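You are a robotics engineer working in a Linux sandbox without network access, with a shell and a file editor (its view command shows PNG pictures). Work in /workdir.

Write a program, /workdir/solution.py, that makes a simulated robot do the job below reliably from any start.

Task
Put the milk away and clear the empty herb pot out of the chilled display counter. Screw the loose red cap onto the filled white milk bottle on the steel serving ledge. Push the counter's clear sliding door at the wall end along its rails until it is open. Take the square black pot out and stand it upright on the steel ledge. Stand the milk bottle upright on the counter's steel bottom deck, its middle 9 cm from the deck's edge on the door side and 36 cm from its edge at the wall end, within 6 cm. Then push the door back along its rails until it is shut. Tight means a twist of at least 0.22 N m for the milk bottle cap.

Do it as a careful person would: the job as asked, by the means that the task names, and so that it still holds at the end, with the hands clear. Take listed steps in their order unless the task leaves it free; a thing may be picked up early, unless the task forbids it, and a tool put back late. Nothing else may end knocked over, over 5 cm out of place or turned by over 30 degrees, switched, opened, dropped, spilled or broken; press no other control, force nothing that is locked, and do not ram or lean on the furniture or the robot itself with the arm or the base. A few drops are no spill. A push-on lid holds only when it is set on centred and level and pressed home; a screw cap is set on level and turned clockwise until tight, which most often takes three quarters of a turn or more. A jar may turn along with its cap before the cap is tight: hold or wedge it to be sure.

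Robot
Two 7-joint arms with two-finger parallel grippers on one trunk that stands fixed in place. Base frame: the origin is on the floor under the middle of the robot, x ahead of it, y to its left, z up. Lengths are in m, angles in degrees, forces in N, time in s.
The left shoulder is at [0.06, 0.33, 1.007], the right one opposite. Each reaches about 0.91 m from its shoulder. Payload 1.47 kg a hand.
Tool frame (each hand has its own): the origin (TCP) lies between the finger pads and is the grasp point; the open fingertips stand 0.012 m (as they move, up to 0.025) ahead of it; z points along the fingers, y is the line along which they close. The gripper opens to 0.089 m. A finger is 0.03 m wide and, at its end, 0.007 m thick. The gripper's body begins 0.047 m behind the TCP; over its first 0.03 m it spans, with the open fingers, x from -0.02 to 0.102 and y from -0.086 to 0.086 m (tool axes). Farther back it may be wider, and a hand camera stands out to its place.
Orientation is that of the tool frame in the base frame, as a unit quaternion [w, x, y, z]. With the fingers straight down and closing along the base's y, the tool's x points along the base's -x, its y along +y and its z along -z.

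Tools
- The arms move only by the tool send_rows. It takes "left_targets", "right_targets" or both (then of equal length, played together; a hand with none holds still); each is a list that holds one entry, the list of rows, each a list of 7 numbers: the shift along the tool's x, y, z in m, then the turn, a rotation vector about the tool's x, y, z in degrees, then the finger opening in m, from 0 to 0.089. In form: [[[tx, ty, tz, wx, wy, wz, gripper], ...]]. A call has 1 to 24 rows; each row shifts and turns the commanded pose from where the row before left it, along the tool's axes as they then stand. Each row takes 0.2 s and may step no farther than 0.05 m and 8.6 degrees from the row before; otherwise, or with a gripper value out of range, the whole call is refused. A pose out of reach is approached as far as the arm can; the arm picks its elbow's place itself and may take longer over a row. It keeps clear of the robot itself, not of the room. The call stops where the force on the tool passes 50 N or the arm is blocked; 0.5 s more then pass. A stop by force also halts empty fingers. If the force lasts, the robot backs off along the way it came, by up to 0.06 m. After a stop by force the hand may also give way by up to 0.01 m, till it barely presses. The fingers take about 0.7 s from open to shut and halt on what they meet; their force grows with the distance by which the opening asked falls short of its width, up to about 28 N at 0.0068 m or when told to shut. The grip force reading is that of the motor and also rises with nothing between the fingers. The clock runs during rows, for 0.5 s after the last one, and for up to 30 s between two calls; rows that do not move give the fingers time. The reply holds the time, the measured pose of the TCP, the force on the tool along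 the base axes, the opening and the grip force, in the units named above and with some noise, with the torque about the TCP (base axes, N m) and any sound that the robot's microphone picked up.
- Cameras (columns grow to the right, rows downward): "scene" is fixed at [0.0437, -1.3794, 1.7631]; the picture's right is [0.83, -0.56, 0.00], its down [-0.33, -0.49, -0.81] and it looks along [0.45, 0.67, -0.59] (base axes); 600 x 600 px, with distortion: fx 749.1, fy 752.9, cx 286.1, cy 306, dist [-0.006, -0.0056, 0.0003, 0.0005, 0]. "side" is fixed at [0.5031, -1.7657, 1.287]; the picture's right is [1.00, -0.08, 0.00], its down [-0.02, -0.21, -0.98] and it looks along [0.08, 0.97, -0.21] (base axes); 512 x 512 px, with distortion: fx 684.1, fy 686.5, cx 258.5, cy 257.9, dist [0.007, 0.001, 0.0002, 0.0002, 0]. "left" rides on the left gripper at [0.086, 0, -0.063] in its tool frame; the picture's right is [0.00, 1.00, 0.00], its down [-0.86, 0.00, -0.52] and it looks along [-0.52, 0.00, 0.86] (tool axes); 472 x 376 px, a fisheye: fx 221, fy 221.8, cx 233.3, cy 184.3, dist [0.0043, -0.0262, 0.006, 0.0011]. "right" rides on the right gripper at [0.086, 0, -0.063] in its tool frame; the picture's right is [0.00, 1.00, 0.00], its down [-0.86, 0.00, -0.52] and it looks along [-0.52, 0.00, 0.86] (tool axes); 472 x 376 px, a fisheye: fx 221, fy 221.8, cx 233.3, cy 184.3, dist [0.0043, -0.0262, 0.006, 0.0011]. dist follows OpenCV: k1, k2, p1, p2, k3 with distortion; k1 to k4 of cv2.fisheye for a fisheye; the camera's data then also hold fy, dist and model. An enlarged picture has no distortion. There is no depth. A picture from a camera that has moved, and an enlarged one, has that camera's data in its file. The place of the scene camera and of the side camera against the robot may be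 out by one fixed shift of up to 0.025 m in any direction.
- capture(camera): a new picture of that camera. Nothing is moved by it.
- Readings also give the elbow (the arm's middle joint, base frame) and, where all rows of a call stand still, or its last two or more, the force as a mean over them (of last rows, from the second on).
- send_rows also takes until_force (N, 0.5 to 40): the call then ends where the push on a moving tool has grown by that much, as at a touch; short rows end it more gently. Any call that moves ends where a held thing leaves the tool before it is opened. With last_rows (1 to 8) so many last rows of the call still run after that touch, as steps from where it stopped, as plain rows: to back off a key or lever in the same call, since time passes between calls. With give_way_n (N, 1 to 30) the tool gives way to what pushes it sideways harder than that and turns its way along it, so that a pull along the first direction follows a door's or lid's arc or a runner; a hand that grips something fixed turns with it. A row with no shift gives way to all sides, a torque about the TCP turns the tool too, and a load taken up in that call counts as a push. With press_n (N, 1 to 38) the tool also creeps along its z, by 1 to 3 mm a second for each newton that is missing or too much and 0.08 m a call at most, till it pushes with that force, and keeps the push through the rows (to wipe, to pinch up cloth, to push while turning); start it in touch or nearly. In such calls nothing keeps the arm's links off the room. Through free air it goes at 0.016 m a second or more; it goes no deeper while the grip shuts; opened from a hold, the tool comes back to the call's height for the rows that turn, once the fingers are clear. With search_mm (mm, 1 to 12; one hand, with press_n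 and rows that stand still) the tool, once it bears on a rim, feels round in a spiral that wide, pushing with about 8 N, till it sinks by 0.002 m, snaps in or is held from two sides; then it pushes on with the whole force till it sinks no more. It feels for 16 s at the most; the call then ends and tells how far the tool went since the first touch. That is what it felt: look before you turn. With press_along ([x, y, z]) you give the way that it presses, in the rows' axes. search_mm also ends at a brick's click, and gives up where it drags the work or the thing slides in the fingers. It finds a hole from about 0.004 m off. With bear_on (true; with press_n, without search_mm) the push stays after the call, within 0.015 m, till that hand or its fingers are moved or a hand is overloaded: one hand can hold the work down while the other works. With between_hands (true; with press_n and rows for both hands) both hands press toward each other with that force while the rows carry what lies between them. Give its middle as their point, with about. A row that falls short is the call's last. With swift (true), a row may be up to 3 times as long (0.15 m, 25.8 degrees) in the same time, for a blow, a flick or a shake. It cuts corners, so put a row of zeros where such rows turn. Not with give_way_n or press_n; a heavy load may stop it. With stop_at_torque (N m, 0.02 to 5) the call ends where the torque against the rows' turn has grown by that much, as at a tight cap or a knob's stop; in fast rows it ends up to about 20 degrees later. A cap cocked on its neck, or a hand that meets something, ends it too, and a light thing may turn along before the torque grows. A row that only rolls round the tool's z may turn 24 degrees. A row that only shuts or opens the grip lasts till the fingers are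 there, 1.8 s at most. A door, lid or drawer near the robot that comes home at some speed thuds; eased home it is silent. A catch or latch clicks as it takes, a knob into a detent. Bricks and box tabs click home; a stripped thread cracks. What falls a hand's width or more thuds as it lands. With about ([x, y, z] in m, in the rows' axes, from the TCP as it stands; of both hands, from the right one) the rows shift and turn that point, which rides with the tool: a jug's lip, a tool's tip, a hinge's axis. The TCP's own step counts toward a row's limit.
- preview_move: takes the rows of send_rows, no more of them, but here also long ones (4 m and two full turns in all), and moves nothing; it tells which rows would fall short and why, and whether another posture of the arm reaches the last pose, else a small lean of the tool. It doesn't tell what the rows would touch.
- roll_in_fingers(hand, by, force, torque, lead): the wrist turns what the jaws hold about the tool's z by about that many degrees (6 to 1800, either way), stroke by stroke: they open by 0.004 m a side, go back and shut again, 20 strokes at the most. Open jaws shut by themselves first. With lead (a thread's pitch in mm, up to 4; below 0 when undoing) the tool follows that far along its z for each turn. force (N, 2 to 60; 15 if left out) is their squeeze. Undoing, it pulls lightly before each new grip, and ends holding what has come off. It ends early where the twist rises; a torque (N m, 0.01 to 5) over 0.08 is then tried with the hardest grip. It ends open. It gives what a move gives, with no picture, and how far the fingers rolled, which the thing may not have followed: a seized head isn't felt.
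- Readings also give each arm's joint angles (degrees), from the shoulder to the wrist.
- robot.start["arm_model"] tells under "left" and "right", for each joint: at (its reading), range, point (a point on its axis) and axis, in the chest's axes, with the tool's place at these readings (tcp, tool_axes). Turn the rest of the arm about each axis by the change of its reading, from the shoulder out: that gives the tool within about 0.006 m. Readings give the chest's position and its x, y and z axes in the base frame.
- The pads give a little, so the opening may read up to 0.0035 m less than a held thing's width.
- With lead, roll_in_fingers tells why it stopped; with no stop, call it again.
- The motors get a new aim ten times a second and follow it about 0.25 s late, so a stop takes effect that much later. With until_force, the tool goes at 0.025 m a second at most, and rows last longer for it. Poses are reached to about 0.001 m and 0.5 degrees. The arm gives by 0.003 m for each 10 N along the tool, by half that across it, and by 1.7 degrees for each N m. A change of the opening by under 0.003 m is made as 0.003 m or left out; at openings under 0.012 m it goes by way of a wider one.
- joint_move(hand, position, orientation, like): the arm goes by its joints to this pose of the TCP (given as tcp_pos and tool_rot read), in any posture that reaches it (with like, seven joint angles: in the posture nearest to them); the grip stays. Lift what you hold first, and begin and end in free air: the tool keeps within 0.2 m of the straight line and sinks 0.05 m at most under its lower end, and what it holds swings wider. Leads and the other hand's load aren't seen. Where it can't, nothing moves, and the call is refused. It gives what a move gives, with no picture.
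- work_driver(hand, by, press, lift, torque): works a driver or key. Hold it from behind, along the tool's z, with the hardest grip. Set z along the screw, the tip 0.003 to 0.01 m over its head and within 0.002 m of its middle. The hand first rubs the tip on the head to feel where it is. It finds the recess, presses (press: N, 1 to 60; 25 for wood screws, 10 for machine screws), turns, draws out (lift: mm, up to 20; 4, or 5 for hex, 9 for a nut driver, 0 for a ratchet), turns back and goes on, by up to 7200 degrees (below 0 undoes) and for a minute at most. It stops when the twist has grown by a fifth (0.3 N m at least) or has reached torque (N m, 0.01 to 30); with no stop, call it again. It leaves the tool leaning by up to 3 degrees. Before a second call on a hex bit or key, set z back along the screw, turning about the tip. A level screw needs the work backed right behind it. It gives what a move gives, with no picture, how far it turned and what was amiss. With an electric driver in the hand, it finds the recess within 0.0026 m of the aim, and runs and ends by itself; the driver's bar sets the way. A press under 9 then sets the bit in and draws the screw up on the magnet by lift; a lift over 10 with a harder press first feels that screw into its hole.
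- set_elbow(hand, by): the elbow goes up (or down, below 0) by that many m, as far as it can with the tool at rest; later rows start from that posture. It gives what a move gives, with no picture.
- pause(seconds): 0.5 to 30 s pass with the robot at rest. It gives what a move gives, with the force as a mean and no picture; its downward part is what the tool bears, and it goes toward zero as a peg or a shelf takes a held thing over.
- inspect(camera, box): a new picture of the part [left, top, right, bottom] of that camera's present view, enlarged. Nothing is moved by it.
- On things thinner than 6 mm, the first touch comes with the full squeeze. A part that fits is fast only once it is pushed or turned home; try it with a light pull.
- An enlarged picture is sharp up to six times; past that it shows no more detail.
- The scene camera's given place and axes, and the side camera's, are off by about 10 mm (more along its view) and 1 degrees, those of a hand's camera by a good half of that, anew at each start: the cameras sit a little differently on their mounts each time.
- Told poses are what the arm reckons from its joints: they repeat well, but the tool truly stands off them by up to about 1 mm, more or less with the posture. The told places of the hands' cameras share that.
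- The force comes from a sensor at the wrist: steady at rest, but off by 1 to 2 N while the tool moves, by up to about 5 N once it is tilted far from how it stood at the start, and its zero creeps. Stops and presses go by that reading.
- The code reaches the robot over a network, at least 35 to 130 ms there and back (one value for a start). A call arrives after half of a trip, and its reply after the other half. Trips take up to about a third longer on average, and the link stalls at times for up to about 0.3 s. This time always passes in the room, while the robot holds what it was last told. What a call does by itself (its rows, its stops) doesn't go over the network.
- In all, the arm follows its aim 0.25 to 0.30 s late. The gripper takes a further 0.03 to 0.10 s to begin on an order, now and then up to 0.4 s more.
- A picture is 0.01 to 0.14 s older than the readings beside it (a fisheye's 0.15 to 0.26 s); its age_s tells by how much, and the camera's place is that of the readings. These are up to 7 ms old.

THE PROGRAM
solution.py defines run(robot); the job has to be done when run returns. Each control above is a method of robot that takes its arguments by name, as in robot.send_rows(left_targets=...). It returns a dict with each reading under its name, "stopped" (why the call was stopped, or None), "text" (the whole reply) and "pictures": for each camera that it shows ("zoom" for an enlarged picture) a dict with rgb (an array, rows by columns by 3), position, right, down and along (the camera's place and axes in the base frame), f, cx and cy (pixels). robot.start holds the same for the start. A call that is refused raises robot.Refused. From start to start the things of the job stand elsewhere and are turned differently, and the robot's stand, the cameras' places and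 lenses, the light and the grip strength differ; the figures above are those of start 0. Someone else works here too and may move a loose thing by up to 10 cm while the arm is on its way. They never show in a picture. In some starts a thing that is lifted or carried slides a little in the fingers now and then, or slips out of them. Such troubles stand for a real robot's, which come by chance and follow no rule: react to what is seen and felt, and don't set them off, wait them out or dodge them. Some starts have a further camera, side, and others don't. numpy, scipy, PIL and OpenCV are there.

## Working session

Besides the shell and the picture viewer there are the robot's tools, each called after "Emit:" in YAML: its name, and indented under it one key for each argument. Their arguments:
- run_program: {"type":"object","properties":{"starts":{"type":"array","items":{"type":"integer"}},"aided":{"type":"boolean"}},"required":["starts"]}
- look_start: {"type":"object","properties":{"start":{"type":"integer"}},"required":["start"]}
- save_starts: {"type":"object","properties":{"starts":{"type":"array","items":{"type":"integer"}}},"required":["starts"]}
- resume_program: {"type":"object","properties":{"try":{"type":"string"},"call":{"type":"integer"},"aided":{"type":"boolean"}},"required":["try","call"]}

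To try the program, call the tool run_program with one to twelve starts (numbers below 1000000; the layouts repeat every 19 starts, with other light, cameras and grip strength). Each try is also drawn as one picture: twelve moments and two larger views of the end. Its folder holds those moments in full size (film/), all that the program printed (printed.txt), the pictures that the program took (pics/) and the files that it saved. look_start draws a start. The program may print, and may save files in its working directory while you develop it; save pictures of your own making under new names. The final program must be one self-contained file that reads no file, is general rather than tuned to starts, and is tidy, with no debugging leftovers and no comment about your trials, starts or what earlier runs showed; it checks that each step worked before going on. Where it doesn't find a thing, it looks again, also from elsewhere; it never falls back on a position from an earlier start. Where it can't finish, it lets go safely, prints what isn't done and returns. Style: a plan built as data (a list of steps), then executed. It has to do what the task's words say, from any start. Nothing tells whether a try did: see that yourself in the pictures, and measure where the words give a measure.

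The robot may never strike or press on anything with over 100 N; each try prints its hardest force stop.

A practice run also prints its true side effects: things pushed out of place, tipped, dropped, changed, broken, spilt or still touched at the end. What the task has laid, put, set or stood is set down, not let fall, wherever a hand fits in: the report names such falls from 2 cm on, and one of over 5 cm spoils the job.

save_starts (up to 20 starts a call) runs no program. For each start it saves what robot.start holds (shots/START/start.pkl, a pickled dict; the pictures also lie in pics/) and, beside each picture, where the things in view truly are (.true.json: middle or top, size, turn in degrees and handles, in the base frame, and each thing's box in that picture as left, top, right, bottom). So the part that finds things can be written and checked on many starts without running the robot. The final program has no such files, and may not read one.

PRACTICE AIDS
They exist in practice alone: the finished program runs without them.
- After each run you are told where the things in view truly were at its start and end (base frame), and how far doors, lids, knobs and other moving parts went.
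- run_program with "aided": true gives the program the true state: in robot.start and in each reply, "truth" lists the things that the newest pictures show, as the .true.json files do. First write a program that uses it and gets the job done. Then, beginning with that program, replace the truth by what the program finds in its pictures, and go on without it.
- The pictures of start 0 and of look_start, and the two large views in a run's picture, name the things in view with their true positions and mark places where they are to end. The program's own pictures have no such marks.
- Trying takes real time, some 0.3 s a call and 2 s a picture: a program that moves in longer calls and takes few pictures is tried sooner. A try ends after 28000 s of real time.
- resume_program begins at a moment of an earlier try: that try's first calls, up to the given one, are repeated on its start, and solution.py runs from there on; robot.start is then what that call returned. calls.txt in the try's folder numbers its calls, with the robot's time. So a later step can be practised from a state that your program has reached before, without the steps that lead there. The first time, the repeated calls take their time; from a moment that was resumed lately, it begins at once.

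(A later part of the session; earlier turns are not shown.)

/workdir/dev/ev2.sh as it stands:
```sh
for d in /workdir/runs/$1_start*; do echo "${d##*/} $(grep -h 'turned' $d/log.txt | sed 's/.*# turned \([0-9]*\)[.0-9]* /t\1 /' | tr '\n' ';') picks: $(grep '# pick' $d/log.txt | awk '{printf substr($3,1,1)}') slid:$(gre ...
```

Emit:
run_program:
  starts: [120,121,122,123,124,125,126,127,128,130,140,141]

```text
start 120: the program ran to its end; ended at 767 s after 474 calls; force stops 0; side effects: none; picture: runs/021_start120/film.png
truly, at the start (base frame, m): milk bottle middle [0.572, -0.088, 0.825], turned -1.0 degrees; wall end sliding door middle [0.774, -0.049, 0.964], slid to 0.0 (shut 0.0, open 0.54); square herb pot middle [0.76, -0.146, 0.755], turned -101.0 degrees; steel serving ledge top [0.555, -0.363, 0.71], turned 0.0 degrees; display counter deck top [0.93, -0.363, 0.68], turned 0.0 degrees
truly, at the end (base frame, m): milk bottle middle [0.801, -0.132, 0.795], turned 28.0 degrees; wall end sliding door middle [0.774, -0.049, 0.964], slid to -0.0 (shut 0.0, open 0.54); square herb pot middle [0.556, 0.174, 0.785], turned -90.0 degrees; steel serving ledge top [0.555, -0.363, 0.71], turned 0.0 degrees; display counter deck top [0.93, -0.363, 0.68], turned 0.0 degrees; plastic tub middle [0.656, 0.665, 1.022], turned 62.0 degrees
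truly, parts that move: wall end sliding door slides from 0 (shut) to 540 (open) mm: 0 at the start, 0 to 539.5 on the way, -0 at the end; aisle end sliding door slides from 0 (shut) to 540 (open) mm: 0 at the start, 0 to 0 on the way, 0 at the end; counter thermostat dial turns from 0 (shut) to 180 (open) degrees: 60 at the start, 60 to 60 on the way, 60 at the end; swing stopper turns from 0 (shut) to 125 (open) degrees: 116.4 at the start, 116.4 to 116.4 on the way, 116.4 at the end; swing stopper turns from 0 (shut) to 125 (open) degrees: 115.4 at the start, 115.4 to 115.4 on the way, 115.4 at the end; swing stopper turns from 0 (shut) to 125 (open) degrees: 120.4 at the start, 120.4 to 120.4 on the way, 120.4 at the end; swing stopper turns from 0 (shut) to 125 (open) degrees: 116.4 at the start, 116.4 to 116.4 on the way, 116.4 at the end
Trouble: the cap does not stay in the fingers.
Trouble: the pot does not stand where it should.

start 121: the program ran to its end; ended at 381 s after 227 calls; force stops 0; side effects: none; picture: runs/021_start121/film.png
truly, at the start (base frame, m): milk bottle middle [0.623, -0.154, 0.825], turned -58.0 degrees; wall end sliding door middle [0.824, -0.049, 0.964], slid to 0.0 (shut 0.0, open 0.54); square herb pot middle [0.803, 0.204, 0.755], turned 148.0 degrees; steel serving ledge top [0.605, -0.363, 0.71], turned 0.0 degrees; display counter deck top [0.98, -0.363, 0.68], turned 0.0 degrees
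truly, at the end (base frame, m): milk bottle middle [0.854, -0.135, 0.795], turned -48.0 degrees; wall end sliding door middle [0.824, -0.049, 0.964], slid to -0.0 (shut 0.0, open 0.54); square herb pot middle [0.608, 0.164, 0.785], turned 145.0 degrees; steel serving ledge top [0.605, -0.363, 0.71], turned 0.0 degrees; display counter deck top [0.98, -0.363, 0.68], turned 0.0 degrees
truly, parts that move: wall end sliding door slides from 0 (shut) to 540 (open) mm: 0 at the start, 0 to 539.5 on the way, -0 at the end; aisle end sliding door slides from 0 (shut) to 540 (open) mm: 0 at the start, 0 to 0 on the way, 0 at the end; counter power switch turns from -10 (shut) to 10 (open) degrees: 10 at the start, 10 to 10 on the way, 10 at the end; counter light switch turns from -10 (shut) to 10 (open) degrees: 10 at the start, 10 to 10 on the way, 10 at the end; swing stopper turns from 0 (shut) to 125 (open) degrees: 116.4 at the start, 116.4 to 116.4 on the way, 116.4 at the end; swing stopper turns from 0 (shut) to 125 (open) degrees: 115.4 at the start, 115.4 to 115.4 on the way, 115.4 at the end; swing stopper turns from 0 (shut) to 125 (open) degrees: 120.4 at the start, 120.4 to 120.4 on the way, 120.4 at the end; swing stopper turns from 0 (shut) to 125 (open) degrees: 116.4 at the start, 116.4 to 116.4 on the way, 116.4 at the end

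start 122: the program ran to its end; ended at 388 s after 233 calls; force stops 0; side effects: none; picture: runs/021_start122/film.png
truly, at the start (base frame, m): milk bottle middle [0.575, -0.098, 0.825], turned 110.0 degrees; wall end sliding door middle [0.774, 0.001, 0.964], slid to 0.0 (shut 0.0, open 0.54); square herb pot middle [0.869, 0.021, 0.755], turned -141.0 degrees; steel serving ledge top [0.555, -0.312, 0.71], turned 0.0 degrees; display counter deck top [0.93, -0.312, 0.68], turned 0.0 degrees; milk bottle cap middle [0.55, -0.25, 0.718], turned 0.0 degrees
truly, at the end (base frame, m): milk bottle middle [0.802, -0.083, 0.795], turned 110.0 degrees; wall end sliding door middle [0.774, 0.001, 0.964], slid to -0.0 (shut 0.0, open 0.54); square herb pot middle [0.552, 0.216, 0.785], turned -136.0 degrees; steel serving ledge top [0.555, -0.312, 0.71], turned 0.0 degrees; display counter deck top [0.93, -0.312, 0.68], turned 0.0 degrees
truly, parts that move: wall end sliding door slides from 0 (shut) to 540 (open) mm: 0 at the start, 0 to 539.5 on the way, -0 at the end; aisle end sliding door slides from 0 (shut) to 540 (open) mm: 0 at the start, 0 to 0 on the way, 0 at the end; swing stopper turns from 0 (shut) to 125 (open) degrees: 116.4 at the start, 116.4 to 116.4 on the way, 116.4 at the end; swing stopper turns from 0 (shut) to 125 (open) degrees: 116.4 at the start, 116.4 to 116.4 on the way, 116.4 at the end; swing stopper turns from 0 (shut) to 125 (open) degrees: 115.4 at the start, 115.4 to 115.4 on the way, 115.4 at the end

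start 123: the program ran to its end; ended at 377 s after 222 calls; force stops 0; side effects: none; picture: runs/021_start123/film.png
truly, at the start (base frame, m): milk bottle middle [0.57, 0.023, 0.825], turned -150.0 degrees; wall end sliding door middle [0.774, 0.051, 0.964], slid to 0.0 (shut 0.0, open 0.54); square herb pot middle [0.768, -0.095, 0.755], turned -159.0 degrees; steel serving ledge top [0.555, -0.263, 0.71], turned 0.0 degrees; display counter deck top [0.93, -0.263, 0.68], turned 0.0 degrees
truly, at the end (base frame, m): milk bottle middle [0.803, -0.035, 0.795], turned -125.0 degrees; wall end sliding door middle [0.774, 0.051, 0.964], slid to -0.0 (shut 0.0, open 0.54); square herb pot middle [0.55, 0.261, 0.785], turned -143.0 degrees; steel serving ledge top [0.555, -0.263, 0.71], turned 0.0 degrees; display counter deck top [0.93, -0.263, 0.68], turned 0.0 degrees
truly, parts that move: wall end sliding door slides from 0 (shut) to 540 (open) mm: 0 at the start, 0 to 539.5 on the way, -0 at the end; aisle end sliding door slides from 0 (shut) to 540 (open) mm: 0 at the start, 0 to 0 on the way, 0 at the end; counter power switch turns from -10 (shut) to 10 (open) degrees: 10 at the start, 10 to 10 on the way, 10 at the end; counter light switch turns from -10 (shut) to 10 (open) degrees: 10 at the start, 10 to 10 on the way, 10 at the end; swing stopper turns from 0 (shut) to 125 (open) degrees: 116.4 at the start, 116.4 to 116.4 on the way, 116.4 at the end; swing stopper turns from 0 (shut) to 125 (open) degrees: 116.4 at the start, 116.4 to 116.4 on the way, 116.4 at the end; swing stopper turns from 0 (shut) to 125 (open) degrees: 115.4 at the start, 115.4 to 115.4 on the way, 115.4 at the end; swing stopper turns from 0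 (shut) to 125 (open) degrees: 120.4 at the start, 120.4 to 120.4 on the way, 120.4 at the end

start 124: the program ran to its end; ended at 326 s after 196 calls; force stops 0; side effects: none; picture: runs/021_start124/film.png
truly, at the start (base frame, m): milk bottle middle [0.535, -0.099, 0.825], turned 152.0 degrees; wall end sliding door middle [0.774, 0.051, 0.964], slid to 0.0 (shut 0.0, open 0.54); square herb pot middle [0.839, 0.171, 0.755], turned -69.0 degrees; steel serving ledge top [0.555, -0.263, 0.71], turned 0.0 degrees; display counter deck top [0.93, -0.263, 0.68], turned 0.0 degrees
truly, at the end (base frame, m): milk bottle middle [0.806, -0.033, 0.795], turned 152.0 degrees; wall end sliding door middle [0.774, 0.051, 0.964], slid to -0.0 (shut 0.0, open 0.54); square herb pot middle [0.557, 0.264, 0.785], turned -53.0 degrees; steel serving ledge top [0.555, -0.263, 0.71], turned 0.0 degrees; display counter deck top [0.93, -0.263, 0.68], turned 0.0 degrees
truly, parts that move: wall end sliding door slides from 0 (shut) to 540 (open) mm: 0 at the start, 0 to 539.5 on the way, -0 at the end; aisle end sliding door slides from 0 (shut) to 540 (open) mm: 0 at the start, 0 to 0 on the way, 0 at the end; swing stopper turns from 0 (shut) to 125 (open) degrees: 116.4 at the start, 116.4 to 116.4 on the way, 116.4 at the end

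start 125: the program ran to its end; ended at 358 s after 209 calls; force stops 0; side effects: none; picture: runs/021_start125/film.png
truly, at the start (base frame, m): milk bottle middle [0.545, -0.125, 0.825], turned -17.0 degrees; wall end sliding door middle [0.774, -0.049, 0.964], slid to 0.0 (shut 0.0, open 0.54); square herb pot middle [0.818, -0.129, 0.755], turned 66.0 degrees; steel serving ledge top [0.555, -0.363, 0.71], turned 0.0 degrees; display counter deck top [0.93, -0.363, 0.68], turned 0.0 degrees; milk bottle cap middle [0.55, -0.3, 0.718], turned 0.0 degrees
truly, at the end (base frame, m): milk bottle middle [0.803, -0.133, 0.795], turned 13.0 degrees; wall end sliding door middle [0.774, -0.049, 0.964], slid to -0.0 (shut 0.0, open 0.54); square herb pot middle [0.558, 0.164, 0.785], turned 90.0 degrees; steel serving ledge top [0.555, -0.363, 0.71], turned 0.0 degrees; display counter deck top [0.93, -0.363, 0.68], turned 0.0 degrees; plastic tub middle [0.656, 0.665, 1.022], turned 62.0 degrees
truly, parts that move: wall end sliding door slides from 0 (shut) to 540 (open) mm: 0 at the start, 0 to 539.5 on the way, -0 at the end; aisle end sliding door slides from 0 (shut) to 540 (open) mm: 0 at the start, 0 to 0 on the way, 0 at the end; swing stopper turns from 0 (shut) to 125 (open) degrees: 116.4 at the start, 116.4 to 116.4 on the way, 116.4 at the end; swing stopper turns from 0 (shut) to 125 (open) degrees: 115.4 at the start, 115.4 to 115.4 on the way, 115.4 at the end; swing stopper turns from 0 (shut) to 125 (open) degrees: 120.4 at the start, 120.4 to 120.4 on the way, 120.4 at the end

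start 126: the program ran to its end; ended at 324 s after 202 calls; force stops 0; side effects: none; picture: runs/021_start126/film.png
truly, at the start (base frame, m): milk bottle middle [0.523, -0.098, 0.825], turned 7.0 degrees; wall end sliding door middle [0.774, 0.051, 0.964], slid to 0.0 (shut 0.0, open 0.54); square herb pot middle [0.774, 0.129, 0.755], turned -18.0 degrees; steel serving ledge top [0.555, -0.263, 0.71], turned 0.0 degrees; display counter deck top [0.93, -0.263, 0.68], turned 0.0 degrees; milk bottle cap middle [0.55, -0.2, 0.718], turned 0.0 degrees
truly, at the end (base frame, m): milk bottle middle [0.804, -0.031, 0.795], turned 22.0 degrees; wall end sliding door middle [0.774, 0.051, 0.964], slid to -0.0 (shut 0.0, open 0.54); square herb pot middle [0.569, 0.261, 0.785], turned -27.0 degrees; steel serving ledge top [0.555, -0.263, 0.71], turned 0.0 degrees; display counter deck top [0.93, -0.263, 0.68], turned 0.0 degrees
truly, parts that move: wall end sliding door slides from 0 (shut) to 540 (open) mm: 0 at the start, 0 to 539.5 on the way, -0 at the end; aisle end sliding door slides from 0 (shut) to 540 (open) mm: 0 at the start, 0 to 0 on the way, 0 at the end; swing stopper turns from 0 (shut) to 125 (open) degrees: 116.4 at the start, 116.4 to 116.4 on the way, 116.4 at the end; swing stopper turns from 0 (shut) to 125 (open) degrees: 115.4 at the start, 115.4 to 115.4 on the way, 115.4 at the end; swing stopper turns from 0 (shut) to 125 (open) degrees: 120.4 at the start, 120.4 to 120.4 on the way, 120.4 at the end; swing stopper turns from 0 (shut) to 125 (open) degrees: 116.4 at the start, 116.4 to 116.4 on the way, 116.4 at the end

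start 127: the program ran to its end; ended at 447 s after 279 calls; force stops 0; side effects: none; picture: runs/021_start127/film.png
truly, at the start (base frame, m): milk bottle middle [0.538, 0.238, 0.825], turned -157.0 degrees; wall end sliding door middle [0.582, 0.513, 0.964], slid to 0.0 (shut 0.0, open 0.54); square herb pot middle [0.685, 0.597, 0.755], turned -48.0 degrees; steel serving ledge top [0.649, 0.136, 0.71], turned 45.0 degrees; display counter deck top [0.914, 0.401, 0.68], turned 45.0 degrees; small flatbread sandwich middle [0.693, 0.654, 0.954]
truly, at the end (base frame, m): milk bottle middle [0.658, 0.474, 0.795], turned 146.0 degrees; wall end sliding door middle [0.582, 0.513, 0.964], slid to -0.0 (shut 0.0, open 0.54); square herb pot middle [0.702, 0.078, 0.785], turned -112.0 degrees; steel serving ledge top [0.649, 0.136, 0.71], turned 45.0 degrees; display counter deck top [0.914, 0.401, 0.68], turned 45.0 degrees; milk bottle cap middle [0.658, 0.474, 0.905], turned 78.0 degrees
truly, parts that move: wall end sliding door slides from 0 (shut) to 540 (open) mm: 0 at the start, 0 to 539.5 on the way, -0 at the end; aisle end sliding door slides from 0 (shut) to 540 (open) mm: 0 at the start, 0 to 0 on the way, 0 at the end; swing stopper turns from 0 (shut) to 125 (open) degrees: 116.4 at the start, 116.4 to 116.4 on the way, 116.4 at the end; swing stopper turns from 0 (shut) to 125 (open) degrees: 115.4 at the start, 115.4 to 115.4 on the way, 115.4 at the end; swing stopper turns from 0 (shut) to 125 (open) degrees: 120.4 at the start, 120.4 to 120.4 on the way, 120.4 at the end; swing stopper turns from 0 (shut) to 125 (open) degrees: 116.4 at the start, 116.4 to 116.4 on the way, 116.4 at the end

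start 128: the program ran to its end; ended at 334 s after 198 calls; force stops 0; side effects: none; picture: runs/021_start128/film.png
truly, at the start (base frame, m): milk bottle middle [0.543, -0.088, 0.825], turned -43.0 degrees; wall end sliding door middle [0.774, 0.051, 0.964], slid to 0.0 (shut 0.0, open 0.54); square herb pot middle [0.743, -0.026, 0.755], turned -105.0 degrees; steel serving ledge top [0.555, -0.263, 0.71], turned 0.0 degrees; display counter deck top [0.93, -0.263, 0.68], turned 0.0 degrees
truly, at the end (base frame, m): milk bottle middle [0.802, -0.032, 0.795], turned -45.0 degrees; wall end sliding door middle [0.774, 0.051, 0.964], slid to -0.0 (shut 0.0, open 0.54); square herb pot middle [0.555, 0.263, 0.785], turned -118.0 degrees; steel serving ledge top [0.555, -0.263, 0.71], turned 0.0 degrees; display counter deck top [0.93, -0.263, 0.68], turned 0.0 degrees
truly, parts that move: wall end sliding door slides from 0 (shut) to 540 (open) mm: 0 at the start, 0 to 539.5 on the way, -0 at the end; aisle end sliding door slides from 0 (shut) to 540 (open) mm: 0 at the start, 0 to 0 on the way, 0 at the end; swing stopper turns from 0 (shut) to 125 (open) degrees: 116.4 at the start, 116.4 to 116.4 on the way, 116.4 at the end; swing stopper turns from 0 (shut) to 125 (open) degrees: 115.4 at the start, 115.4 to 115.4 on the way, 115.4 at the end; swing stopper turns from 0 (shut) to 125 (open) degrees: 120.4 at the start, 120.4 to 120.4 on the way, 120.4 at the end; swing stopper turns from 0 (shut) to 125 (open) degrees: 116.4 at the start, 116.4 to 116.4 on the way, 116.4 at the end

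start 130: the program ran to its end; ended at 411 s after 248 calls; force stops 0; side effects: none; picture: runs/021_start130/film.png
truly, at the start (base frame, m): milk bottle middle [0.556, -0.04, 0.825], turned -110.0 degrees; wall end sliding door middle [0.774, 0.001, 0.964], slid to 0.0 (shut 0.0, open 0.54); square herb pot middle [0.843, 0.247, 0.755], turned 141.0 degrees; steel serving ledge top [0.555, -0.312, 0.71], turned 0.0 degrees; display counter deck top [0.93, -0.312, 0.68], turned 0.0 degrees
truly, at the end (base frame, m): milk bottle middle [0.802, -0.082, 0.795], turned -103.0 degrees; wall end sliding door middle [0.774, 0.001, 0.964], slid to -0.0 (shut 0.0, open 0.54); square herb pot middle [0.554, 0.213, 0.785], turned 140.0 degrees; steel serving ledge top [0.555, -0.312, 0.71], turned 0.0 degrees; display counter deck top [0.93, -0.312, 0.68], turned 0.0 degrees
truly, parts that move: wall end sliding door slides from 0 (shut) to 540 (open) mm: 0 at the start, 0 to 539.5 on the way, -0 at the end; aisle end sliding door slides from 0 (shut) to 540 (open) mm: 0 at the start, 0 to 0 on the way, 0 at the end; swing stopper turns from 0 (shut) to 125 (open) degrees: 116.4 at the start, 115.4 to 116.4 on the way, 116.4 at the end; swing stopper turns from 0 (shut) to 125 (open) degrees: 115.4 at the start, 115.4 to 115.4 on the way, 115.4 at the end; swing stopper turns from 0 (shut) to 125 (open) degrees: 120.4 at the start, 120.4 to 120.4 on the way, 120.4 at the end; swing stopper turns from 0 (shut) to 125 (open) degrees: 116.4 at the start, 116.4 to 116.4 on the way, 116.4 at the end

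start 140: the program ran to its end; ended at 384 s after 232 calls; force stops 0; side effects: none; picture: runs/021_start140/film.png
truly, at the start (base frame, m): milk bottle middle [0.623, -0.154, 0.825], turned -58.0 degrees; wall end sliding door middle [0.824, -0.049, 0.964], slid to 0.0 (shut 0.0, open 0.54); square herb pot middle [0.803, 0.204, 0.755], turned 148.0 degrees; steel serving ledge top [0.605, -0.363, 0.71], turned 0.0 degrees; display counter deck top [0.98, -0.363, 0.68], turned 0.0 degrees
truly, at the end (base frame, m): milk bottle middle [0.853, -0.134, 0.795], turned -48.0 degrees; wall end sliding door middle [0.824, -0.049, 0.964], slid to -0.0 (shut 0.0, open 0.54); square herb pot middle [0.606, 0.164, 0.785], turned 148.0 degrees; steel serving ledge top [0.605, -0.363, 0.71], turned 0.0 degrees; display counter deck top [0.98, -0.363, 0.68], turned 0.0 degrees
truly, parts that move: wall end sliding door slides from 0 (shut) to 540 (open) mm: 0 at the start, 0 to 539.5 on the way, -0 at the end; aisle end sliding door slides from 0 (shut) to 540 (open) mm: 0 at the start, 0 to 0 on the way, 0 at the end; swing stopper turns from 0 (shut) to 125 (open) degrees: 116.4 at the start, 116.4 to 116.4 on the way, 116.4 at the end; swing stopper turns from 0 (shut) to 125 (open) degrees: 115.4 at the start, 115.4 to 115.4 on the way, 115.4 at the end; swing stopper turns from 0 (shut) to 125 (open) degrees: 120.4 at the start, 120.4 to 120.4 on the way, 120.4 at the end; swing stopper turns from 0 (shut) to 125 (open) degrees: 116.4 at the start, 116.4 to 116.4 on the way, 116.4 at the end

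start 141: the program ran to its end; ended at 382 s after 223 calls; force stops 0; side effects: none; picture: runs/021_start141/film.png
truly, at the start (base frame, m): milk bottle middle [0.575, -0.098, 0.825], turned 110.0 degrees; wall end sliding door middle [0.774, 0.001, 0.964], slid to 0.0 (shut 0.0, open 0.54); square herb pot middle [0.869, 0.021, 0.755], turned -141.0 degrees; steel serving ledge top [0.555, -0.312, 0.71], turned 0.0 degrees; display counter deck top [0.93, -0.312, 0.68], turned 0.0 degrees
truly, at the end (base frame, m): milk bottle middle [0.802, -0.083, 0.795], turned 106.0 degrees; wall end sliding door middle [0.774, 0.001, 0.964], slid to -0.0 (shut 0.0, open 0.54); square herb pot middle [0.55, 0.216, 0.785], turned -140.0 degrees; steel serving ledge top [0.555, -0.312, 0.71], turned 0.0 degrees; display counter deck top [0.93, -0.312, 0.68], turned 0.0 degrees
truly, parts that move: wall end sliding door slides from 0 (shut) to 540 (open) mm: 0 at the start, 0 to 539.5 on the way, -0 at the end; aisle end sliding door slides from 0 (shut) to 540 (open) mm: 0 at the start, 0 to 0 on the way, 0 at the end; swing stopper turns from 0 (shut) to 125 (open) degrees: 116.4 at the start, 116.4 to 116.4 on the way, 116.4 at the end
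```

```bash
cd /workdir; sh dev/ev2.sh 021; ls runs | tail -20
```

```text
021_start120 t271 twist 0.52 sunk 2.8; picks: ccccbbppppppb slid:0 Trouble: the cap does not stay in the fingers.|make room 4.767325122834314 1.1105225743400746|Trouble: the pot does not stand where it should.|make room None 1.299257565014524|
021_start121 t273 twist 0.48 sunk 3.0; picks: cbpb slid:0 
021_start122 t273 twist 0.79 sunk 3.0; picks: cbpb slid:0 
021_start123 t273 twist 0.62 sunk 2.9; picks: cbbpb slid:0 make room 7.105850999003756 1.3179761152711134|
021_start124 t285 twist 0.5 sunk 6.0; picks: cbpb slid:0 
021_start125 t271 twist 0.43 sunk 2.7; picks: cbbpb slid:0 make room 8.273877869340849 0.7123589596768466|
021_start126 t282 twist 0.71 sunk 5.5; picks: cbpb slid:1 
021_start127 t273 twist 0.8 sunk 3.3; picks: bcbbpb slid:0 make room [] 0.28303195377413104|make room None 4.833055808450139|
021_start128 t284 twist 0.44 sunk 5.1; picks: cbpb slid:0 
021_start130 t274 twist 0.74 sunk 3.1; picks: cbbpb slid:0 make room None 1.4351564899088773|
021_start140 t271 twist 0.69 sunk 2.6; picks: cbpb slid:0 
021_start141 t273 twist 0.51 sunk 3.1; picks: cbpb slid:0 
019_start15
019_start2
019_start3
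019_start5
020_start0
020_start1
020_start15
020_start2
021_start120
021_start121
021_start122
021_start123
021_start124
021_start125
021_start126
021_start127
021_start128
021_start130
021_start140
021_start141
```

```bash
cd /workdir; cat runs/021_start120/printed.txt; wc runs/021_start120/log.txt; cut -c1-200 runs/021_start120/log.txt | grep -v '^ *move' | head -220
```

```text
Trouble: the cap does not stay in the fingers.
Trouble: the pot does not stand where it should.
  652  9752 54281 runs/021_start120/log.txt
   # counter [0.4889 0.271  0.    ] 0.14 0.97
Done: find the counter
   # spot cap [1.27]
   # sight left cap 0.88 [ 0.0547 -0.5699  0.717 ] yaw 0 tilt 0 
   # spot bottle []
   # spot bottle [0.56 0.28]
   # sight right bottle 0.62 [ 0.0829 -0.3564  0.8252] yaw 0 tilt 0 
     7.5 r joint n0  p[0.3098 -0.4101 1.1264] F[0.0 -0.2 -0.3] T[0.03 0.01 0.0] w0.0888 q[54 -59 -34 122 -30 109 -155] off-like 0 
     9.2 l joint n0  p[0.4249 -0.1164 1.018] F[0.5 0.1 0.6] T[0.0 0.1 -0.02] w0.0888 q[49 1 5 119 -24 33 -140] off-like 0 
     10.2 l send_ n2  p[0.4264 -0.1166 1.0183] F[0.2 0.0 -0.1] T[-0.02 0.02 -0.02] w0.0888 q[49 1 4 119 -23 32 -140] 
   # sight left cap 0.54 [ 0.0556 -0.5689  0.7174] yaw 0 tilt 0 
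   # sight left bottle 0.48 [ 0.0739 -0.3611  0.8235] yaw 0 tilt 0 
     12.7 l joint n0  p[0.5075 0.0044 1.0067] F[-0.2 0.3 0.0] T[-0.04 -0.03 0.01] w0.0888 q[36 4 -4 111 16 51 -119] off-like 1 
     14.3 l joint n0  p[0.563 0.062 1.0833] F[0.1 0.0 0.0] T[-0.03 0.0 -0.01] w0.0888 q[23 7 -12 103 55 70 -99] off-like 4 
     15.3 l send_ n2  p[0.5614 0.0617 1.0834] F[0.5 -0.2 -0.4] T[-0.04 0.05 -0.05] w0.0888 q[23 7 -12 103 55 70 -99] 
   # sight left cap 0.99 [ 0.0638 -0.574   0.7169] yaw 0 tilt 0 
   # sight left bottle 0.62 [ 0.085  -0.3624  0.8244] yaw 0 tilt 0 
     18.4 l joint n0  p[0.4818 -0.0218 0.9932] F[0.2 -0.1 -0.2] T[0.0 0.03 0.0] w0.0888 q[40 13 -7 98 20 69 -34] off-like 3 
     20.5 l joint n0  p[0.4334 -0.0986 0.9654] F[0.0 0.3 0.3] T[-0.05 0.0 0.0] w0.0888 q[62 19 -9 93 -14 68 29] off-like 0 
     22.7 l joint n0  p[0.3483 -0.2812 0.9805] F[-0.2 0.3 0.1] T[-0.03 -0.01 -0.01] w0.0888 q[79 33 -1 81 -54 66 102] off-like 0 
   # sight left cap 0.87 [ 0.064  -0.5683  0.7173] yaw 0 tilt 0 
   # sight left bottle 0.62 [ 0.0856 -0.359   0.8248] yaw 0 tilt 0 
     26.0 l joint n0  p[0.4636 -0.0225 1.1614] F[-0.1 0.0 0.5] T[-0.03 0.04 -0.01] w0.0888 q[67 2 -8 95 -46 80 16] off-like 4 
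     28.6 l joint n0  p[0.4321 0.2507 1.197] F[-0.1 0.0 -0.1] T[0.01 -0.02 0.0] w0.0888 q[63 -28 -23 108 -38 95 -69] off-like 0 
     31.1 l joint n0  p[0.3102 0.4102 1.1267] F[0.2 0.3 0.1] T[-0.03 0.03 0.0] w0.0888 q[54 -59 -33 122 -30 109 -155] off-like 0 
     32.9 r joint n0  p[0.4646 -0.1938 1.0499] F[-0.9 -0.1 -0.3] T[0.02 -0.16 -0.01] w0.0888 q[64 -29 -35 130 -29 61 -139] off-like 0 
     33.9 r send_ n2  p[0.4635 -0.1932 1.0496] F[-0.9 0.0 -0.2] T[0.0 -0.14 -0.02] w0.0888 q[64 -29 -35 130 -29 61 -138] 
   # sight right cap 0.87 [ 0.0601 -0.5684  0.7167] yaw 0 tilt 0 
   # sight right bottle 0.61 [ 0.0821 -0.3561  0.825 ] yaw 0 tilt 0 
     36.7 r joint n0  p[0.4828 -0.2554 1.083] F[-0.1 0.4 -2.4] T[0.21 -0.13 -0.04] w0.0888 q[45 -39 -44 140 23 44 -71] off-like 0 
   # sight right cap 0.91 [ 0.0604 -0.5723  0.7171] yaw 0 tilt 0 
   # sight right bottle 0.62 [ 0.0829 -0.3603  0.8247] yaw 0 tilt 0 
     38.9 r joint n0  p[0.4874 -0.215 1.0159] F[-0.2 0.1 -0.5] T[0.01 -0.04 -0.02] w0.0888 q[48 -20 -34 130 2 53 -78] off-like 2 
     40.1 r joint n0  p[0.5021 -0.1934 0.9684] F[-0.9 -0.1 -0.1] T[0.01 -0.13 0.03] w0.0888 q[50 -3 -25 121 -22 62 -84] off-like 5 
     41.3 r send_ n2  p[0.5007 -0.1929 0.968] F[-0.8 -0.2 0.6] T[0.05 -0.09 0.03] w0.0888 q[51 -3 -25 122 -22 62 -84] 
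   # sight right cap 0.8 [ 0.062  -0.5705  0.7176] yaw 0 tilt 0 
   # sight right bottle 0.59 [ 0.0851 -0.3571  0.8247] yaw 0 tilt 0 
   # calibration [0.42 0.26 0.56 0.2  0.53 0.59 0.65 0.36 0.58 0.4  0.29 0.72 0.23 0.34]
   # mounts {'left': ([1.5, 5.0, -5.1], [0.09, 0.24, -0.17]), 'right': ([-2.9, 0.2, 0.0], [0.1, 0.15, -0.16])} ['', '']
   # counter [0.4882 0.274  0.    ] 0.12 0.79
Done: find the cap and the bottle
   # pick cap right heading 140 dip 90 clearance 0.072 cost 0.12 [47, 20, -27, 87, 9, 76, -121]
     48.6 r joint n0  p[0.5497 -0.3002 0.9204] F[0.0 -0.2 -0.1] T[0.04 0.01 -0.01] w0.0888 q[35 8 -33 117 5 57 -141] off-like 1 
     50.2 r send_ n3  p[0.5504 -0.2997 0.9205] F[0.0 -0.1 0.1] T[0.01 0.01 0.0] w0.0660 q[36 8 -33 117 6 57 -141] 
   # sight right cap 0.82 [ 0.0608 -0.573   0.7173] yaw 0 tilt 0 
     54.0 r send_ n15 until_f=4.5 p[0.5498 -0.2998 0.8483] F[0.5 -0.2 0.0] T[0.03 0.06 0.0] w0.0660 q[36 16 -34 122 12 46 -146] 
     57.4 r send_ n14 until_f=4.5 p[0.5496 -0.2999 0.781] F[0.1 -0.3 -0.2] T[0.05 0.03 0.0] w0.0660 q[32 24 -29 123 19 37 -150] 
   # sight right cap 0.78 [ 0.0618 -0.5733  0.7179] yaw 0 tilt 0 
     60.1 r send_ n10 until_f=4.5 p[0.5524 -0.2987 0.7358] F[-0.1 -0.4 -0.2] T[0.06 -0.02 0.01] w0.0660 q[30 31 -26 122 25 32 -154] 
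     61.8 r send_ n3  p[0.5518 -0.2989 0.7361] F[-0.1 -0.2 0.0] T[0.03 -0.01 0.01] w0.0416 q[30 31 -26 122 25 33 -154] 
     64.2 r send_ n9  p[0.5706 -0.2991 0.873] F[0.0 0.1 -0.3] T[-0.01 0.0 0.0] w0.0416 q[34 17 -32 115 11 51 -144] 
     66.3 r send_ n9  p[0.5875 -0.2985 1.0067] F[0.0 -0.2 -0.2] T[0.03 0.0 0.0] w0.0000 q[35 12 -36 98 7 72 -142] heard: thud | row 9 (right hand): the held thing left the tool
Trouble: the cap does not stay in the fingers.
     68.2 r send_ n3  p[0.5877 -0.2985 1.0071] F[0.2 -0.2 -0.1] T[0.03 0.03 0.0] w0.0888 q[35 12 -36 98 7 72 -142] 
     69.8 r send_ n5  p[0.5872 -0.2983 1.082] F[0.2 -0.2 -0.3] T[0.04 0.03 -0.01] w0.0888 q[34 12 -35 86 7 84 -141] 
     71.8 r send_ n7  p[0.5881 -0.298 1.2111] F[0.3 0.2 -0.8] T[-0.01 0.04 0.0] w0.0888 q[20 26 -33 42 15 114 -144] 
     73.6 r joint n0  p[0.5999 -0.3673 1.1612] F[0.3 -0.3 -0.2] T[0.02 0.02 0.0] w0.0888 q[29 11 -35 75 0 88 -147] off-like 3 
     75.0 r joint n0  p[0.5786 -0.3843 1.0572] F[-0.6 0.1 0.1] T[-0.01 -0.07 0.01] w0.0888 q[31 -3 -33 109 -13 61 -152] off-like 12 
     76.5 r joint n0  p[0.5047 -0.2993 0.9241] F[-0.8 0.2 -0.2] T[-0.02 -0.12 -0.02] w0.0888 q[54 -18 -50 143 -28 34 -156] off-like 0 
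     77.5 r send_ n2  p[0.5054 -0.2993 0.924] F[-0.7 0.0 -0.2] T[0.01 -0.11 -0.01] w0.0888 q[54 -18 -50 142 -27 34 -155] 
   # sight right cap 0.0 [ 0.0979 -0.5726  0.718 ] yaw 0 tilt 0 
   # spot cap [1.24]
   # spot cap []
   # sight right cap 0.76 [ 0.0871 -0.5543  0.7176] yaw 0 tilt 0 
   # hollow 0.57
   # spot lying cap [1.1  0.55]
   # spot lying cap []
   # sight right cap 0.55 [ 0.0714 -0.5594  0.731 ] yaw 58 tilt 90 
   # hollow 0.07
   # fallen [None, np.float32(0.85), np.float32(0.49)]
   # pick cap right heading -40 dip 42 clearance 0.021 cost 0.9 [45, 33, -30, 127, -93, 26, 151]
     84.1 r joint n0  p[0.5243 -0.3789 0.9272] F[-1.3 0.0 0.1] T[0.01 -0.16 0.03] w0.0888 q[49 -14 -51 139 -42 36 -77] off-like 3 
     87.0 r joint n0  p[0.5132 -0.2943 0.9058] F[-1.4 -0.2 0.2] T[0.03 -0.15 0.08] w0.0888 q[49 -7 -34 140 -57 42 25] off-like 4 
     89.7 r joint n0  p[0.4933 -0.2101 0.8812] F[-2.3 -0.3 0.0] T[0.03 -0.23 0.17] w0.0888 q[53 0 -22 141 -72 48 127] off-like 2 
     91.3 r send_ n3  p[0.4933 -0.2103 0.8812] F[-2.4 -0.4 0.0] T[0.03 -0.23 0.18] w0.0657 q[53 0 -22 141 -72 48 127] 
   # sight right cap 0.94 [ 0.0854 -0.5549  0.7169] yaw 180 tilt 180 
   # hollow 0.63
   # spot cap [1.19]
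   # spot cap []
   # sight right cap 0.89 [ 0.0856 -0.5551  0.7173] yaw 0 tilt 0 
   # hollow 0.66
   # spot lying cap [1.06]
   # spot lying cap []
   # sight right cap 0.53 [ 0.0823 -0.5551  0.731 ] yaw 101 tilt 90 
   # hollow 0.01
   # fallen [np.float32(0.86), np.float32(0.86), np.float32(0.51)]
     96.0 r send_ n13 until_f=4.5 p[0.5174 -0.2322 0.8261] F[-2.3 -0.4 0.0] T[0.03 -0.22 0.18] w0.0657 q[49 11 -24 139 -80 39 136] 
     99.2 r send_ n13 until_f=4.5 p[0.5413 -0.2537 0.7708] F[-2.2 -0.2 -0.1] T[0.0 -0.21 0.16] w0.0657 q[45 24 -25 134 -89 32 146] 
   # sight right cap 0.92 [ 0.0853 -0.5555  0.7172] yaw 180 tilt 180 
   # hollow 0.63
   # spot cap [1.2]
   # spot cap []
   # sight right cap 0.92 [ 0.0853 -0.5555  0.7178] yaw 0 tilt 0 
   # hollow 0.63
   # spot lying cap [1.08]
   # spot lying cap []
   # sight right cap 0.4 [ 0.0876 -0.554   0.731 ] yaw 177 tilt 90 
   # fallen [np.float32(0.97), np.float32(0.97), None]
     103.6 r send_ n10 until_f=4.5 p[0.568 -0.2763 0.7398] F[-2.3 -0.4 0.1] T[0.03 -0.22 0.17] w0.0657 q[42 32 -27 128 -94 27 151] 
     105.2 r send_ n3  p[0.568 -0.276 0.7409] F[-2.0 -0.1 0.2] T[0.02 -0.18 0.13] w0.0416 q[42 32 -27 128 -94 27 151] 
   # carry cap to [ 0.065 -0.556  0.71 ] clearance 0.031 cost 0.85 [-125, 44, 102, 151, -6, 27, 110]
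     107.2 r send_ n3  p[0.5673 -0.2762 0.759] F[-2.4 -0.1 0.1] T[0.02 -0.22 0.16] w0.0416 q[43 29 -28 129 -92 28 147] 
     110.4 r send_ n13  p[0.5646 -0.288 0.7591] F[-0.7 0.1 -0.6] T[-0.01 -0.12 -0.02] w0.0416 q[-1 22 2 135 -34 3 119] 
     113.6 r send_ n13  p[0.5601 -0.2994 0.7595] F[-0.4 0.5 -1.8] T[0.1 -0.14 -0.06] w0.0409 q[-69 49 58 140 -4 -2 107] 
     114.8 r send_ n3  p[0.5393 -0.2991 0.7591] F[-0.4 0.3 -2.1] T[0.13 -0.16 -0.07] w0.0409 q[-72 49 60 144 -4 -4 106] 
     115.8 r send_ n2  p[0.5397 -0.2988 0.7502] F[-0.1 0.5 -1.6] T[0.07 -0.09 -0.05] w0.0409 q[-71 49 58 143 -4 -5 106] 
     117.9 r send_ n24 until_f=4.0 p[0.5404 -0.299 0.74] F[-0.1 0.8 -1.0] T[0.08 -0.11 -0.06] w0.0409 q[-69 51 56 142 -4 -6 105] row 7 (right hand): TOUCH
     119.5 r send_ n3  p[0.5401 -0.299 0.7398] F[-0.5 0.7 -1.7] T[0.08 -0.15 -0.09] w0.0884 q[-69 51 56 143 -4 -6 105] 
     121.1 r send_ n5  p[0.5075 -0.3384 0.7953] F[-0.4 0.6 -2.0] T[0.11 -0.15 -0.08] w0.0884 q[-91 45 71 149 -5 5 104] 
     123.1 r send_ n7  p[0.4739 -0.3787 0.9047] F[-0.7 0.7 -1.8] T[0.08 -0.19 -0.1] w0.0884 q[-125 44 102 151 -5 27 110] 
   # sight right cap 0.94 [ 0.0578 -0.5477  0.731 ] yaw 141 tilt 90 
   # hollow 0.42
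   # spot cap [1.3]
   # spot cap []
   # sight right cap 0.27 [ 0.0651 -0.5378  0.7181] yaw 0 tilt 0 
   # spot lying cap [1.21 0.61 0.53 0.34]
   # spot lying cap []
   # sight right cap 0.94 [ 0.0571 -0.5487  0.731 ] yaw -127 tilt 90 
   # hollow 0.42
   # fallen [np.float32(0.93), None, np.float32(0.94)]
   # pick cap right heading -129 dip 68 clearance 0.019 cost 1.43 [-4, 40, 20, 101, -29, 63, -19]
     130.4 r joint n0  p[0.4831 -0.3366 0.8458] F[0.5 0.1 -2.3] T[0.16 0.02 0.03] w0.0884 q[-99 35 86 142 -6 34 72] off-like 2 
     132.0 r joint n0  p[0.4953 -0.3137 0.8151] F[0.8 -0.1 -1.0] T[0.08 0.12 0.04] w0.0884 q[-73 28 68 133 -10 41 36] off-like 2 
     133.4 r joint n0  p[0.5245 -0.2925 0.8296] F[0.7 -0.2 -0.3] T[0.04 0.11 0.0] w0.0884 q[-47 20 51 124 -14 47 1] off-like 2 
     134.7 r joint n0  p[0.567 -0.2627 0.8656] F[0.8 -0.1 -0.5] T[0.0 0.15 -0.01] w0.0884 q[-24 27 38 102 -19 68 -11] off-like 0 
     136.0 r joint n0  p[0.589 -0.2219 0.9154] F[1.0 -0.7 0.0] T[0.1 0.12 -0.06] w0.0884 q[-1 33 24 82 -24 88 -24] off-like 1 
     137.4 r send_ n3  p[0.5888 -0.2216 0.9154] F[0.9 -0.5 0.0] T[0.07 0.12 -0.05] w0.0663 q[-1 33 24 82 -24 88 -24] 
     138.4 r send_ n2  p[0.5892 -0.2215 0.9152] F[0.9 -0.8 0.0] T[0.12 0.12 -0.07] w0.0663 q[-1 34 24 81 -23 89 -24] 
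   # sight right cap 0.91 [ 0.0555 -0.5509  0.731 ] yaw 140 tilt 90 
   # hollow 0.13
   # spot cap [1.22 0.37]
   # spot cap []
   # sight right cap 0.56 [ 0.0492 -0.5611  0.7186] yaw 0 tilt 0 
   # hollow 0.02
   # spot lying cap [1.11 0.54]
   # spot lying cap []
   # sight right cap 0.53 [ 0.0601 -0.5503  0.731 ] yaw -171 tilt 90 
   # hollow 0.04
   # fallen [np.float32(0.83), np.float32(0.78), np.float32(0.63)]
     143.5 r send_ n14 until_f=4.5 p[0.5767 -0.2364 0.8481] F[1.1 -0.7 0.3] T[0.11 0.13 -0.06] w0.0663 q[-3 34 23 91 -25 78 -22] 
     146.9 r send_ n14 until_f=4.5 p[0.5648 -0.2513 0.7822] F[1.1 -0.7 0.2] T[0.11 0.16 -0.07] w0.0663 q[-4 37 22 98 -27 69 -21] 
   # sight right cap 0.91 [ 0.0551 -0.5536  0.731 ] yaw 142 tilt 90 
   # hollow 0.08
   # spot cap [0.93]
   # spot cap []
   # sight right cap 0.27 [ 0.0475 -0.5629  0.7187] yaw 0 tilt 0 
   # spot lying cap [1.01]
   # spot lying cap []
   # sight right cap 0.64 [ 0.0639 -0.5422  0.731 ] yaw -169 tilt 90 
   # hollow 0.09
   # fallen [np.float32(0.82), None, np.float32(0.54)]
     151.4 r send_ n10 until_f=4.5 p[0.5547 -0.2668 0.7395] F[0.6 -0.8 0.3] T[0.12 0.07 -0.04] w0.0663 q[-4 40 20 102 -30 62 -19] 
     153.0 r send_ n3  p[0.5547 -0.2668 0.7399] F[0.7 -0.5 0.2] T[0.08 0.09 -0.04] w0.0413 q[-4 39 20 102 -30 62 -19] 
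   # carry cap to [ 0.065 -0.734  0.71 ] clearance 0.017 cost 2.06 [-81, 44, 15, 125, -109, -61, 15]
     155.0 r send_ n3  p[0.5543 -0.2667 0.7547] F[0.9 -0.3 0.1] T[0.05 0.1 -0.05] w0.0413 q[-4 38 20 102 -29 64 -20] 
     157.8 r send_ n11  p[0.546 -0.2751 0.7542] F[-0.6 0.3 -0.9] T[-0.02 -0.11 -0.05] w0.0413 q[-32 26 30 141 -20 -3 -27] 
     160.4 r send_ n10  p[0.5362 -0.2841 0.7546] F[-1.8 0.4 -2.4] T[0.15 -0.36 -0.19] w0.0413 q[-51 62 30 144 -44 -60 -37] 
     162.6 r send_ n8  p[0.5422 -0.3745 0.7544] F[-2.1 0.4 -2.4] T[0.15 -0.38 -0.22] w0.0413 q[-63 61 26 135 -66 -50 -22] 
     164.8 r send_ n8  p[0.547 -0.4638 0.7544] F[-1.8 0.8 -2.5] T[0.14 -0.38 -0.23] w0.0413 q[-68 63 22 118 -88 -49 1] 
     166.2 r send_ n2  p[0.5472 -0.4642 0.7446] F[-1.5 0.6 -2.4] T[0.16 -0.36 -0.19] w0.0413 q[-67 64 21 117 -88 -49 -1] 
     168.4 r send_ n24 until_f=4.0 p[0.5471 -0.4641 0.7335] F[-1.7 0.3 -1.9] T[0.21 -0.39 -0.17] w0.0413 q[-67 66 21 116 -88 -49 -2] row 9 (right hand): TOUCH
     170.1 r send_ n3  p[0.547 -0.4641 0.7334] F[-1.7 0.3 -2.5] T[0.17 -0.37 -0.17] w0.0888 q[-67 66 21 116 -88 -49 -2] 
     171.7 r send_ n5  p[0.4866 -0.4995 0.7624] F[-1.7 0.7 -2.5] T[0.16 -0.38 -0.22] w0.0888 q[-72 59 16 121 -96 -55 3] 
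     173.5 r send_ n6  p[0.4235 -0.5361 0.8428] F[-1.6 0.4 -2.6] T[0.18 -0.39 -0.18] w0.0888 q[-77 43 10 126 -106 -63 14] 
   # sight right cap 0.76 [ 0.0652 -0.7332  0.7176] yaw 171 tilt 0 
   # hollow 0.14
   # spot cap [1.36]
   # spot cap []
   # sight right cap 0.73 [ 0.0651 -0.733   0.7175] yaw 0 tilt 0 
   # hollow 0.15
   # spot lying cap [1.2  0.48 0.39 0.29]
   # spot lying cap []
   # sight right cap 0.56 [ 0.0482 -0.7383  0.731 ] yaw -27 tilt 90 
   # hollow 0.01
   # fallen [np.float32(0.91), np.float32(0.92), np.float32(0.54)]
   # pick cap right heading 160 dip 90 clearance 0.085 cost 0.43 [-28, 45, 83, 84, -45, 89, -108]
     177.8 r joint n0  p[0.5702 -0.385 0.8395] F[-1.2 0.3 -1.9] T[0.13 -0.29 -0.14] w0.0888 q[-75 46 43 129 -91 -27 -33] off-like 1 
     179.6 r joint n0  p[0.5887 -0.2129 0.9118] F[-1.2 0.1 -1.9] T[0.15 -0.27 -0.11] w0.0888 q[-77 51 80 133 -77 12 -82] off-like 1 
     181.2 r joint n0  p[0.6165 -0.3541 0.8971] F[-1.1 0.3 -0.5] T[-0.02 -0.17 -0.05] w0.0888 q[-80 52 85 120 -65 46 -110] off-like 1 
     182.7 r joint n0  p[0.5551 -0.4586 0.9206] F[0.4 0.0 -0.3] T[0.02 0.07 0.0] w0.0888 q[-83 55 92 108 -56 81 -138] off-like 0 
     184.3 r send_ n3  p[0.555 -0.459 0.9207] F[0.2 0.2 0.0] T[-0.02 0.04 0.0] w0.0660 q[-83 55 92 108 -56 82 -138] 
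   # sight right cap 0.78 [ 0.0657 -0.7326  0.7174] yaw 171 tilt 0 
   # hollow 0.07
   # spot cap [1.35]
   # spot cap []
   # sight right cap 0.83 [ 0.0656 -0.7326  0.7174] yaw 0 tilt 0 
   # hollow 0.06
   # spot lying cap [1.19]
   # spot lying cap []
   # sight right cap 0.46 [ 0.0533 -0.7372  0.731 ] yaw 47 tilt 90 
   # fallen [np.float32(0.87), np.float32(0.87), None]
     189.9 r send_ n15 until_f=4.5 p[0.5546 -0.4586 0.8482] F[0.2 0.0 0.0] T[0.0 0.04 -0.01] w0.0660 q[-81 58 84 112 -62 74 -135] 
     193.3 r send_ n14 until_f=4.5 p[0.5552 -0.4589 0.7813] F[0.5 -0.1 -0.2] T[0.02 0.07 0.0] w0.0660 q[-78 63 76 113 -69 68 -132] 
   # sight right cap 0.74 [ 0.0664 -0.7326  0.7181] yaw 171 tilt 0 
   # hollow 0.1
   # spot cap [1.33]
   # spot cap []
   # sight right cap 0.73 [ 0.0663 -0.7327  0.7181] yaw 0 tilt 0 
   # hollow 0.09
   # spot lying cap [1.17]
   # spot lying cap []
   # sight right cap 0.56 [ 0.0503 -0.731   0.731 ] yaw -142 tilt 90 
   # hollow 0.02
   # fallen [np.float32(0.95), np.float32(0.96), np.float32(0.52)]
     197.7 r send_ n10 until_f=4.5 p[0.5563 -0.458 0.735] F[0.5 -0.1 0.0] T[0.03 0.07 0.01] w0.0660 q[-76 66 71 113 -74 65 -131] 
     199.1 r send_ n3  p[0.5563 -0.4583 0.7352] F[0.0 0.1 -0.1] T[0.0 0.01 0.01] w0.0413 q[-76 66 71 113 -74 65 -131] 
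     201.6 r send_ n9  p[0.5735 -0.4589 0.8731] F[0.6 0.0 -0.2] T[0.01 0.08 0.0] w0.0413 q[-78 58 85 106 -60 77 -137] 
     204.0 r send_ n9  p[0.5894 -0.458 1.0095] F[0.6 0.0 -0.3] T[0.01 0.1 0.0] w0.0413 q[-74 50 92 90 -50 91 -142] 
     206.2 r send_ n8  p[0.5831 -0.3346 1.0093] F[0.3 0.0 -0.4] T[0.01 0.04 0.0] w0.0413 q[-66 47 94 96 -47 89 -129] 
     208.4 r send_ n8  p[0.5778 -0.2101 1.0096] F[-0.1 -0.2 -0.3] T[0.02 0.0 0.0] w0.0413 q[-50 45 90 94 -45 88 -118] 
     210.7 r send_ n8  p[0.5721 -0.0876 1.0099] F[0.2 -0.2 -0.2] T[0.02 0.03 0.01] w0.0413 q[-29 45 82 84 -45 89 -108] 
   # pick bottle left heading -80 dip 10 clearance 0.056 cost 0.41 [50, 52, -31, 107, 130, 82, -145]
     212.7 l joint n0  p[0.2859 0.1997 1.0835] F[-0.1 -0.3 0.0] T[0.01 -0.01 -0.01] w0.0888 q[51 -28 -37 123 17 104 -153] off-like 0 
     214.5 l joint n0  p[0.372 0.0545 1.0273] F[0.6 0.5 -0.1] T[-0.04 0.02 -0.02] w0.0888 q[48 4 -40 125 64 99 -150] off-like 0 
     216.2 l joint n0  p[0.5433 0.0731 0.8737] F[0.8 0.6 0.1] T[-0.02 0.02 -0.13] w0.0888 q[42 34 -41 126 110 92 -148] off-like 3 
   # sight right bottle 0.6 [ 0.0832 -0.3611  0.8246] yaw 0 tilt 0 
     221.5 l send_ n23 until_f=4.5 p[0.5591 -0.0149 0.8076] F[0.5 0.3 0.3] T[0.01 0.02 -0.08] w0.0888 q[45 46 -32 116 122 87 -149] 
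   # sight right bottle 0.6 [ 0.0831 -0.3613  0.8246] yaw 0 tilt 0 
     225.3 l send_ n15 until_f=4.5 p[0.5718 -0.0871 0.794] F[0.2 0.6 0.2] T[-0.02 0.01 -0.05] w0.0888 q[47 51 -27 106 128 80 -146] 
     226.7 l send_ n3  p[0.5719 -0.087 0.794] F[0.7 0.3 0.0] T[-0.01 -0.04 -0.08] w0.0756 q[47 51 -27 107 128 80 -147] 
```

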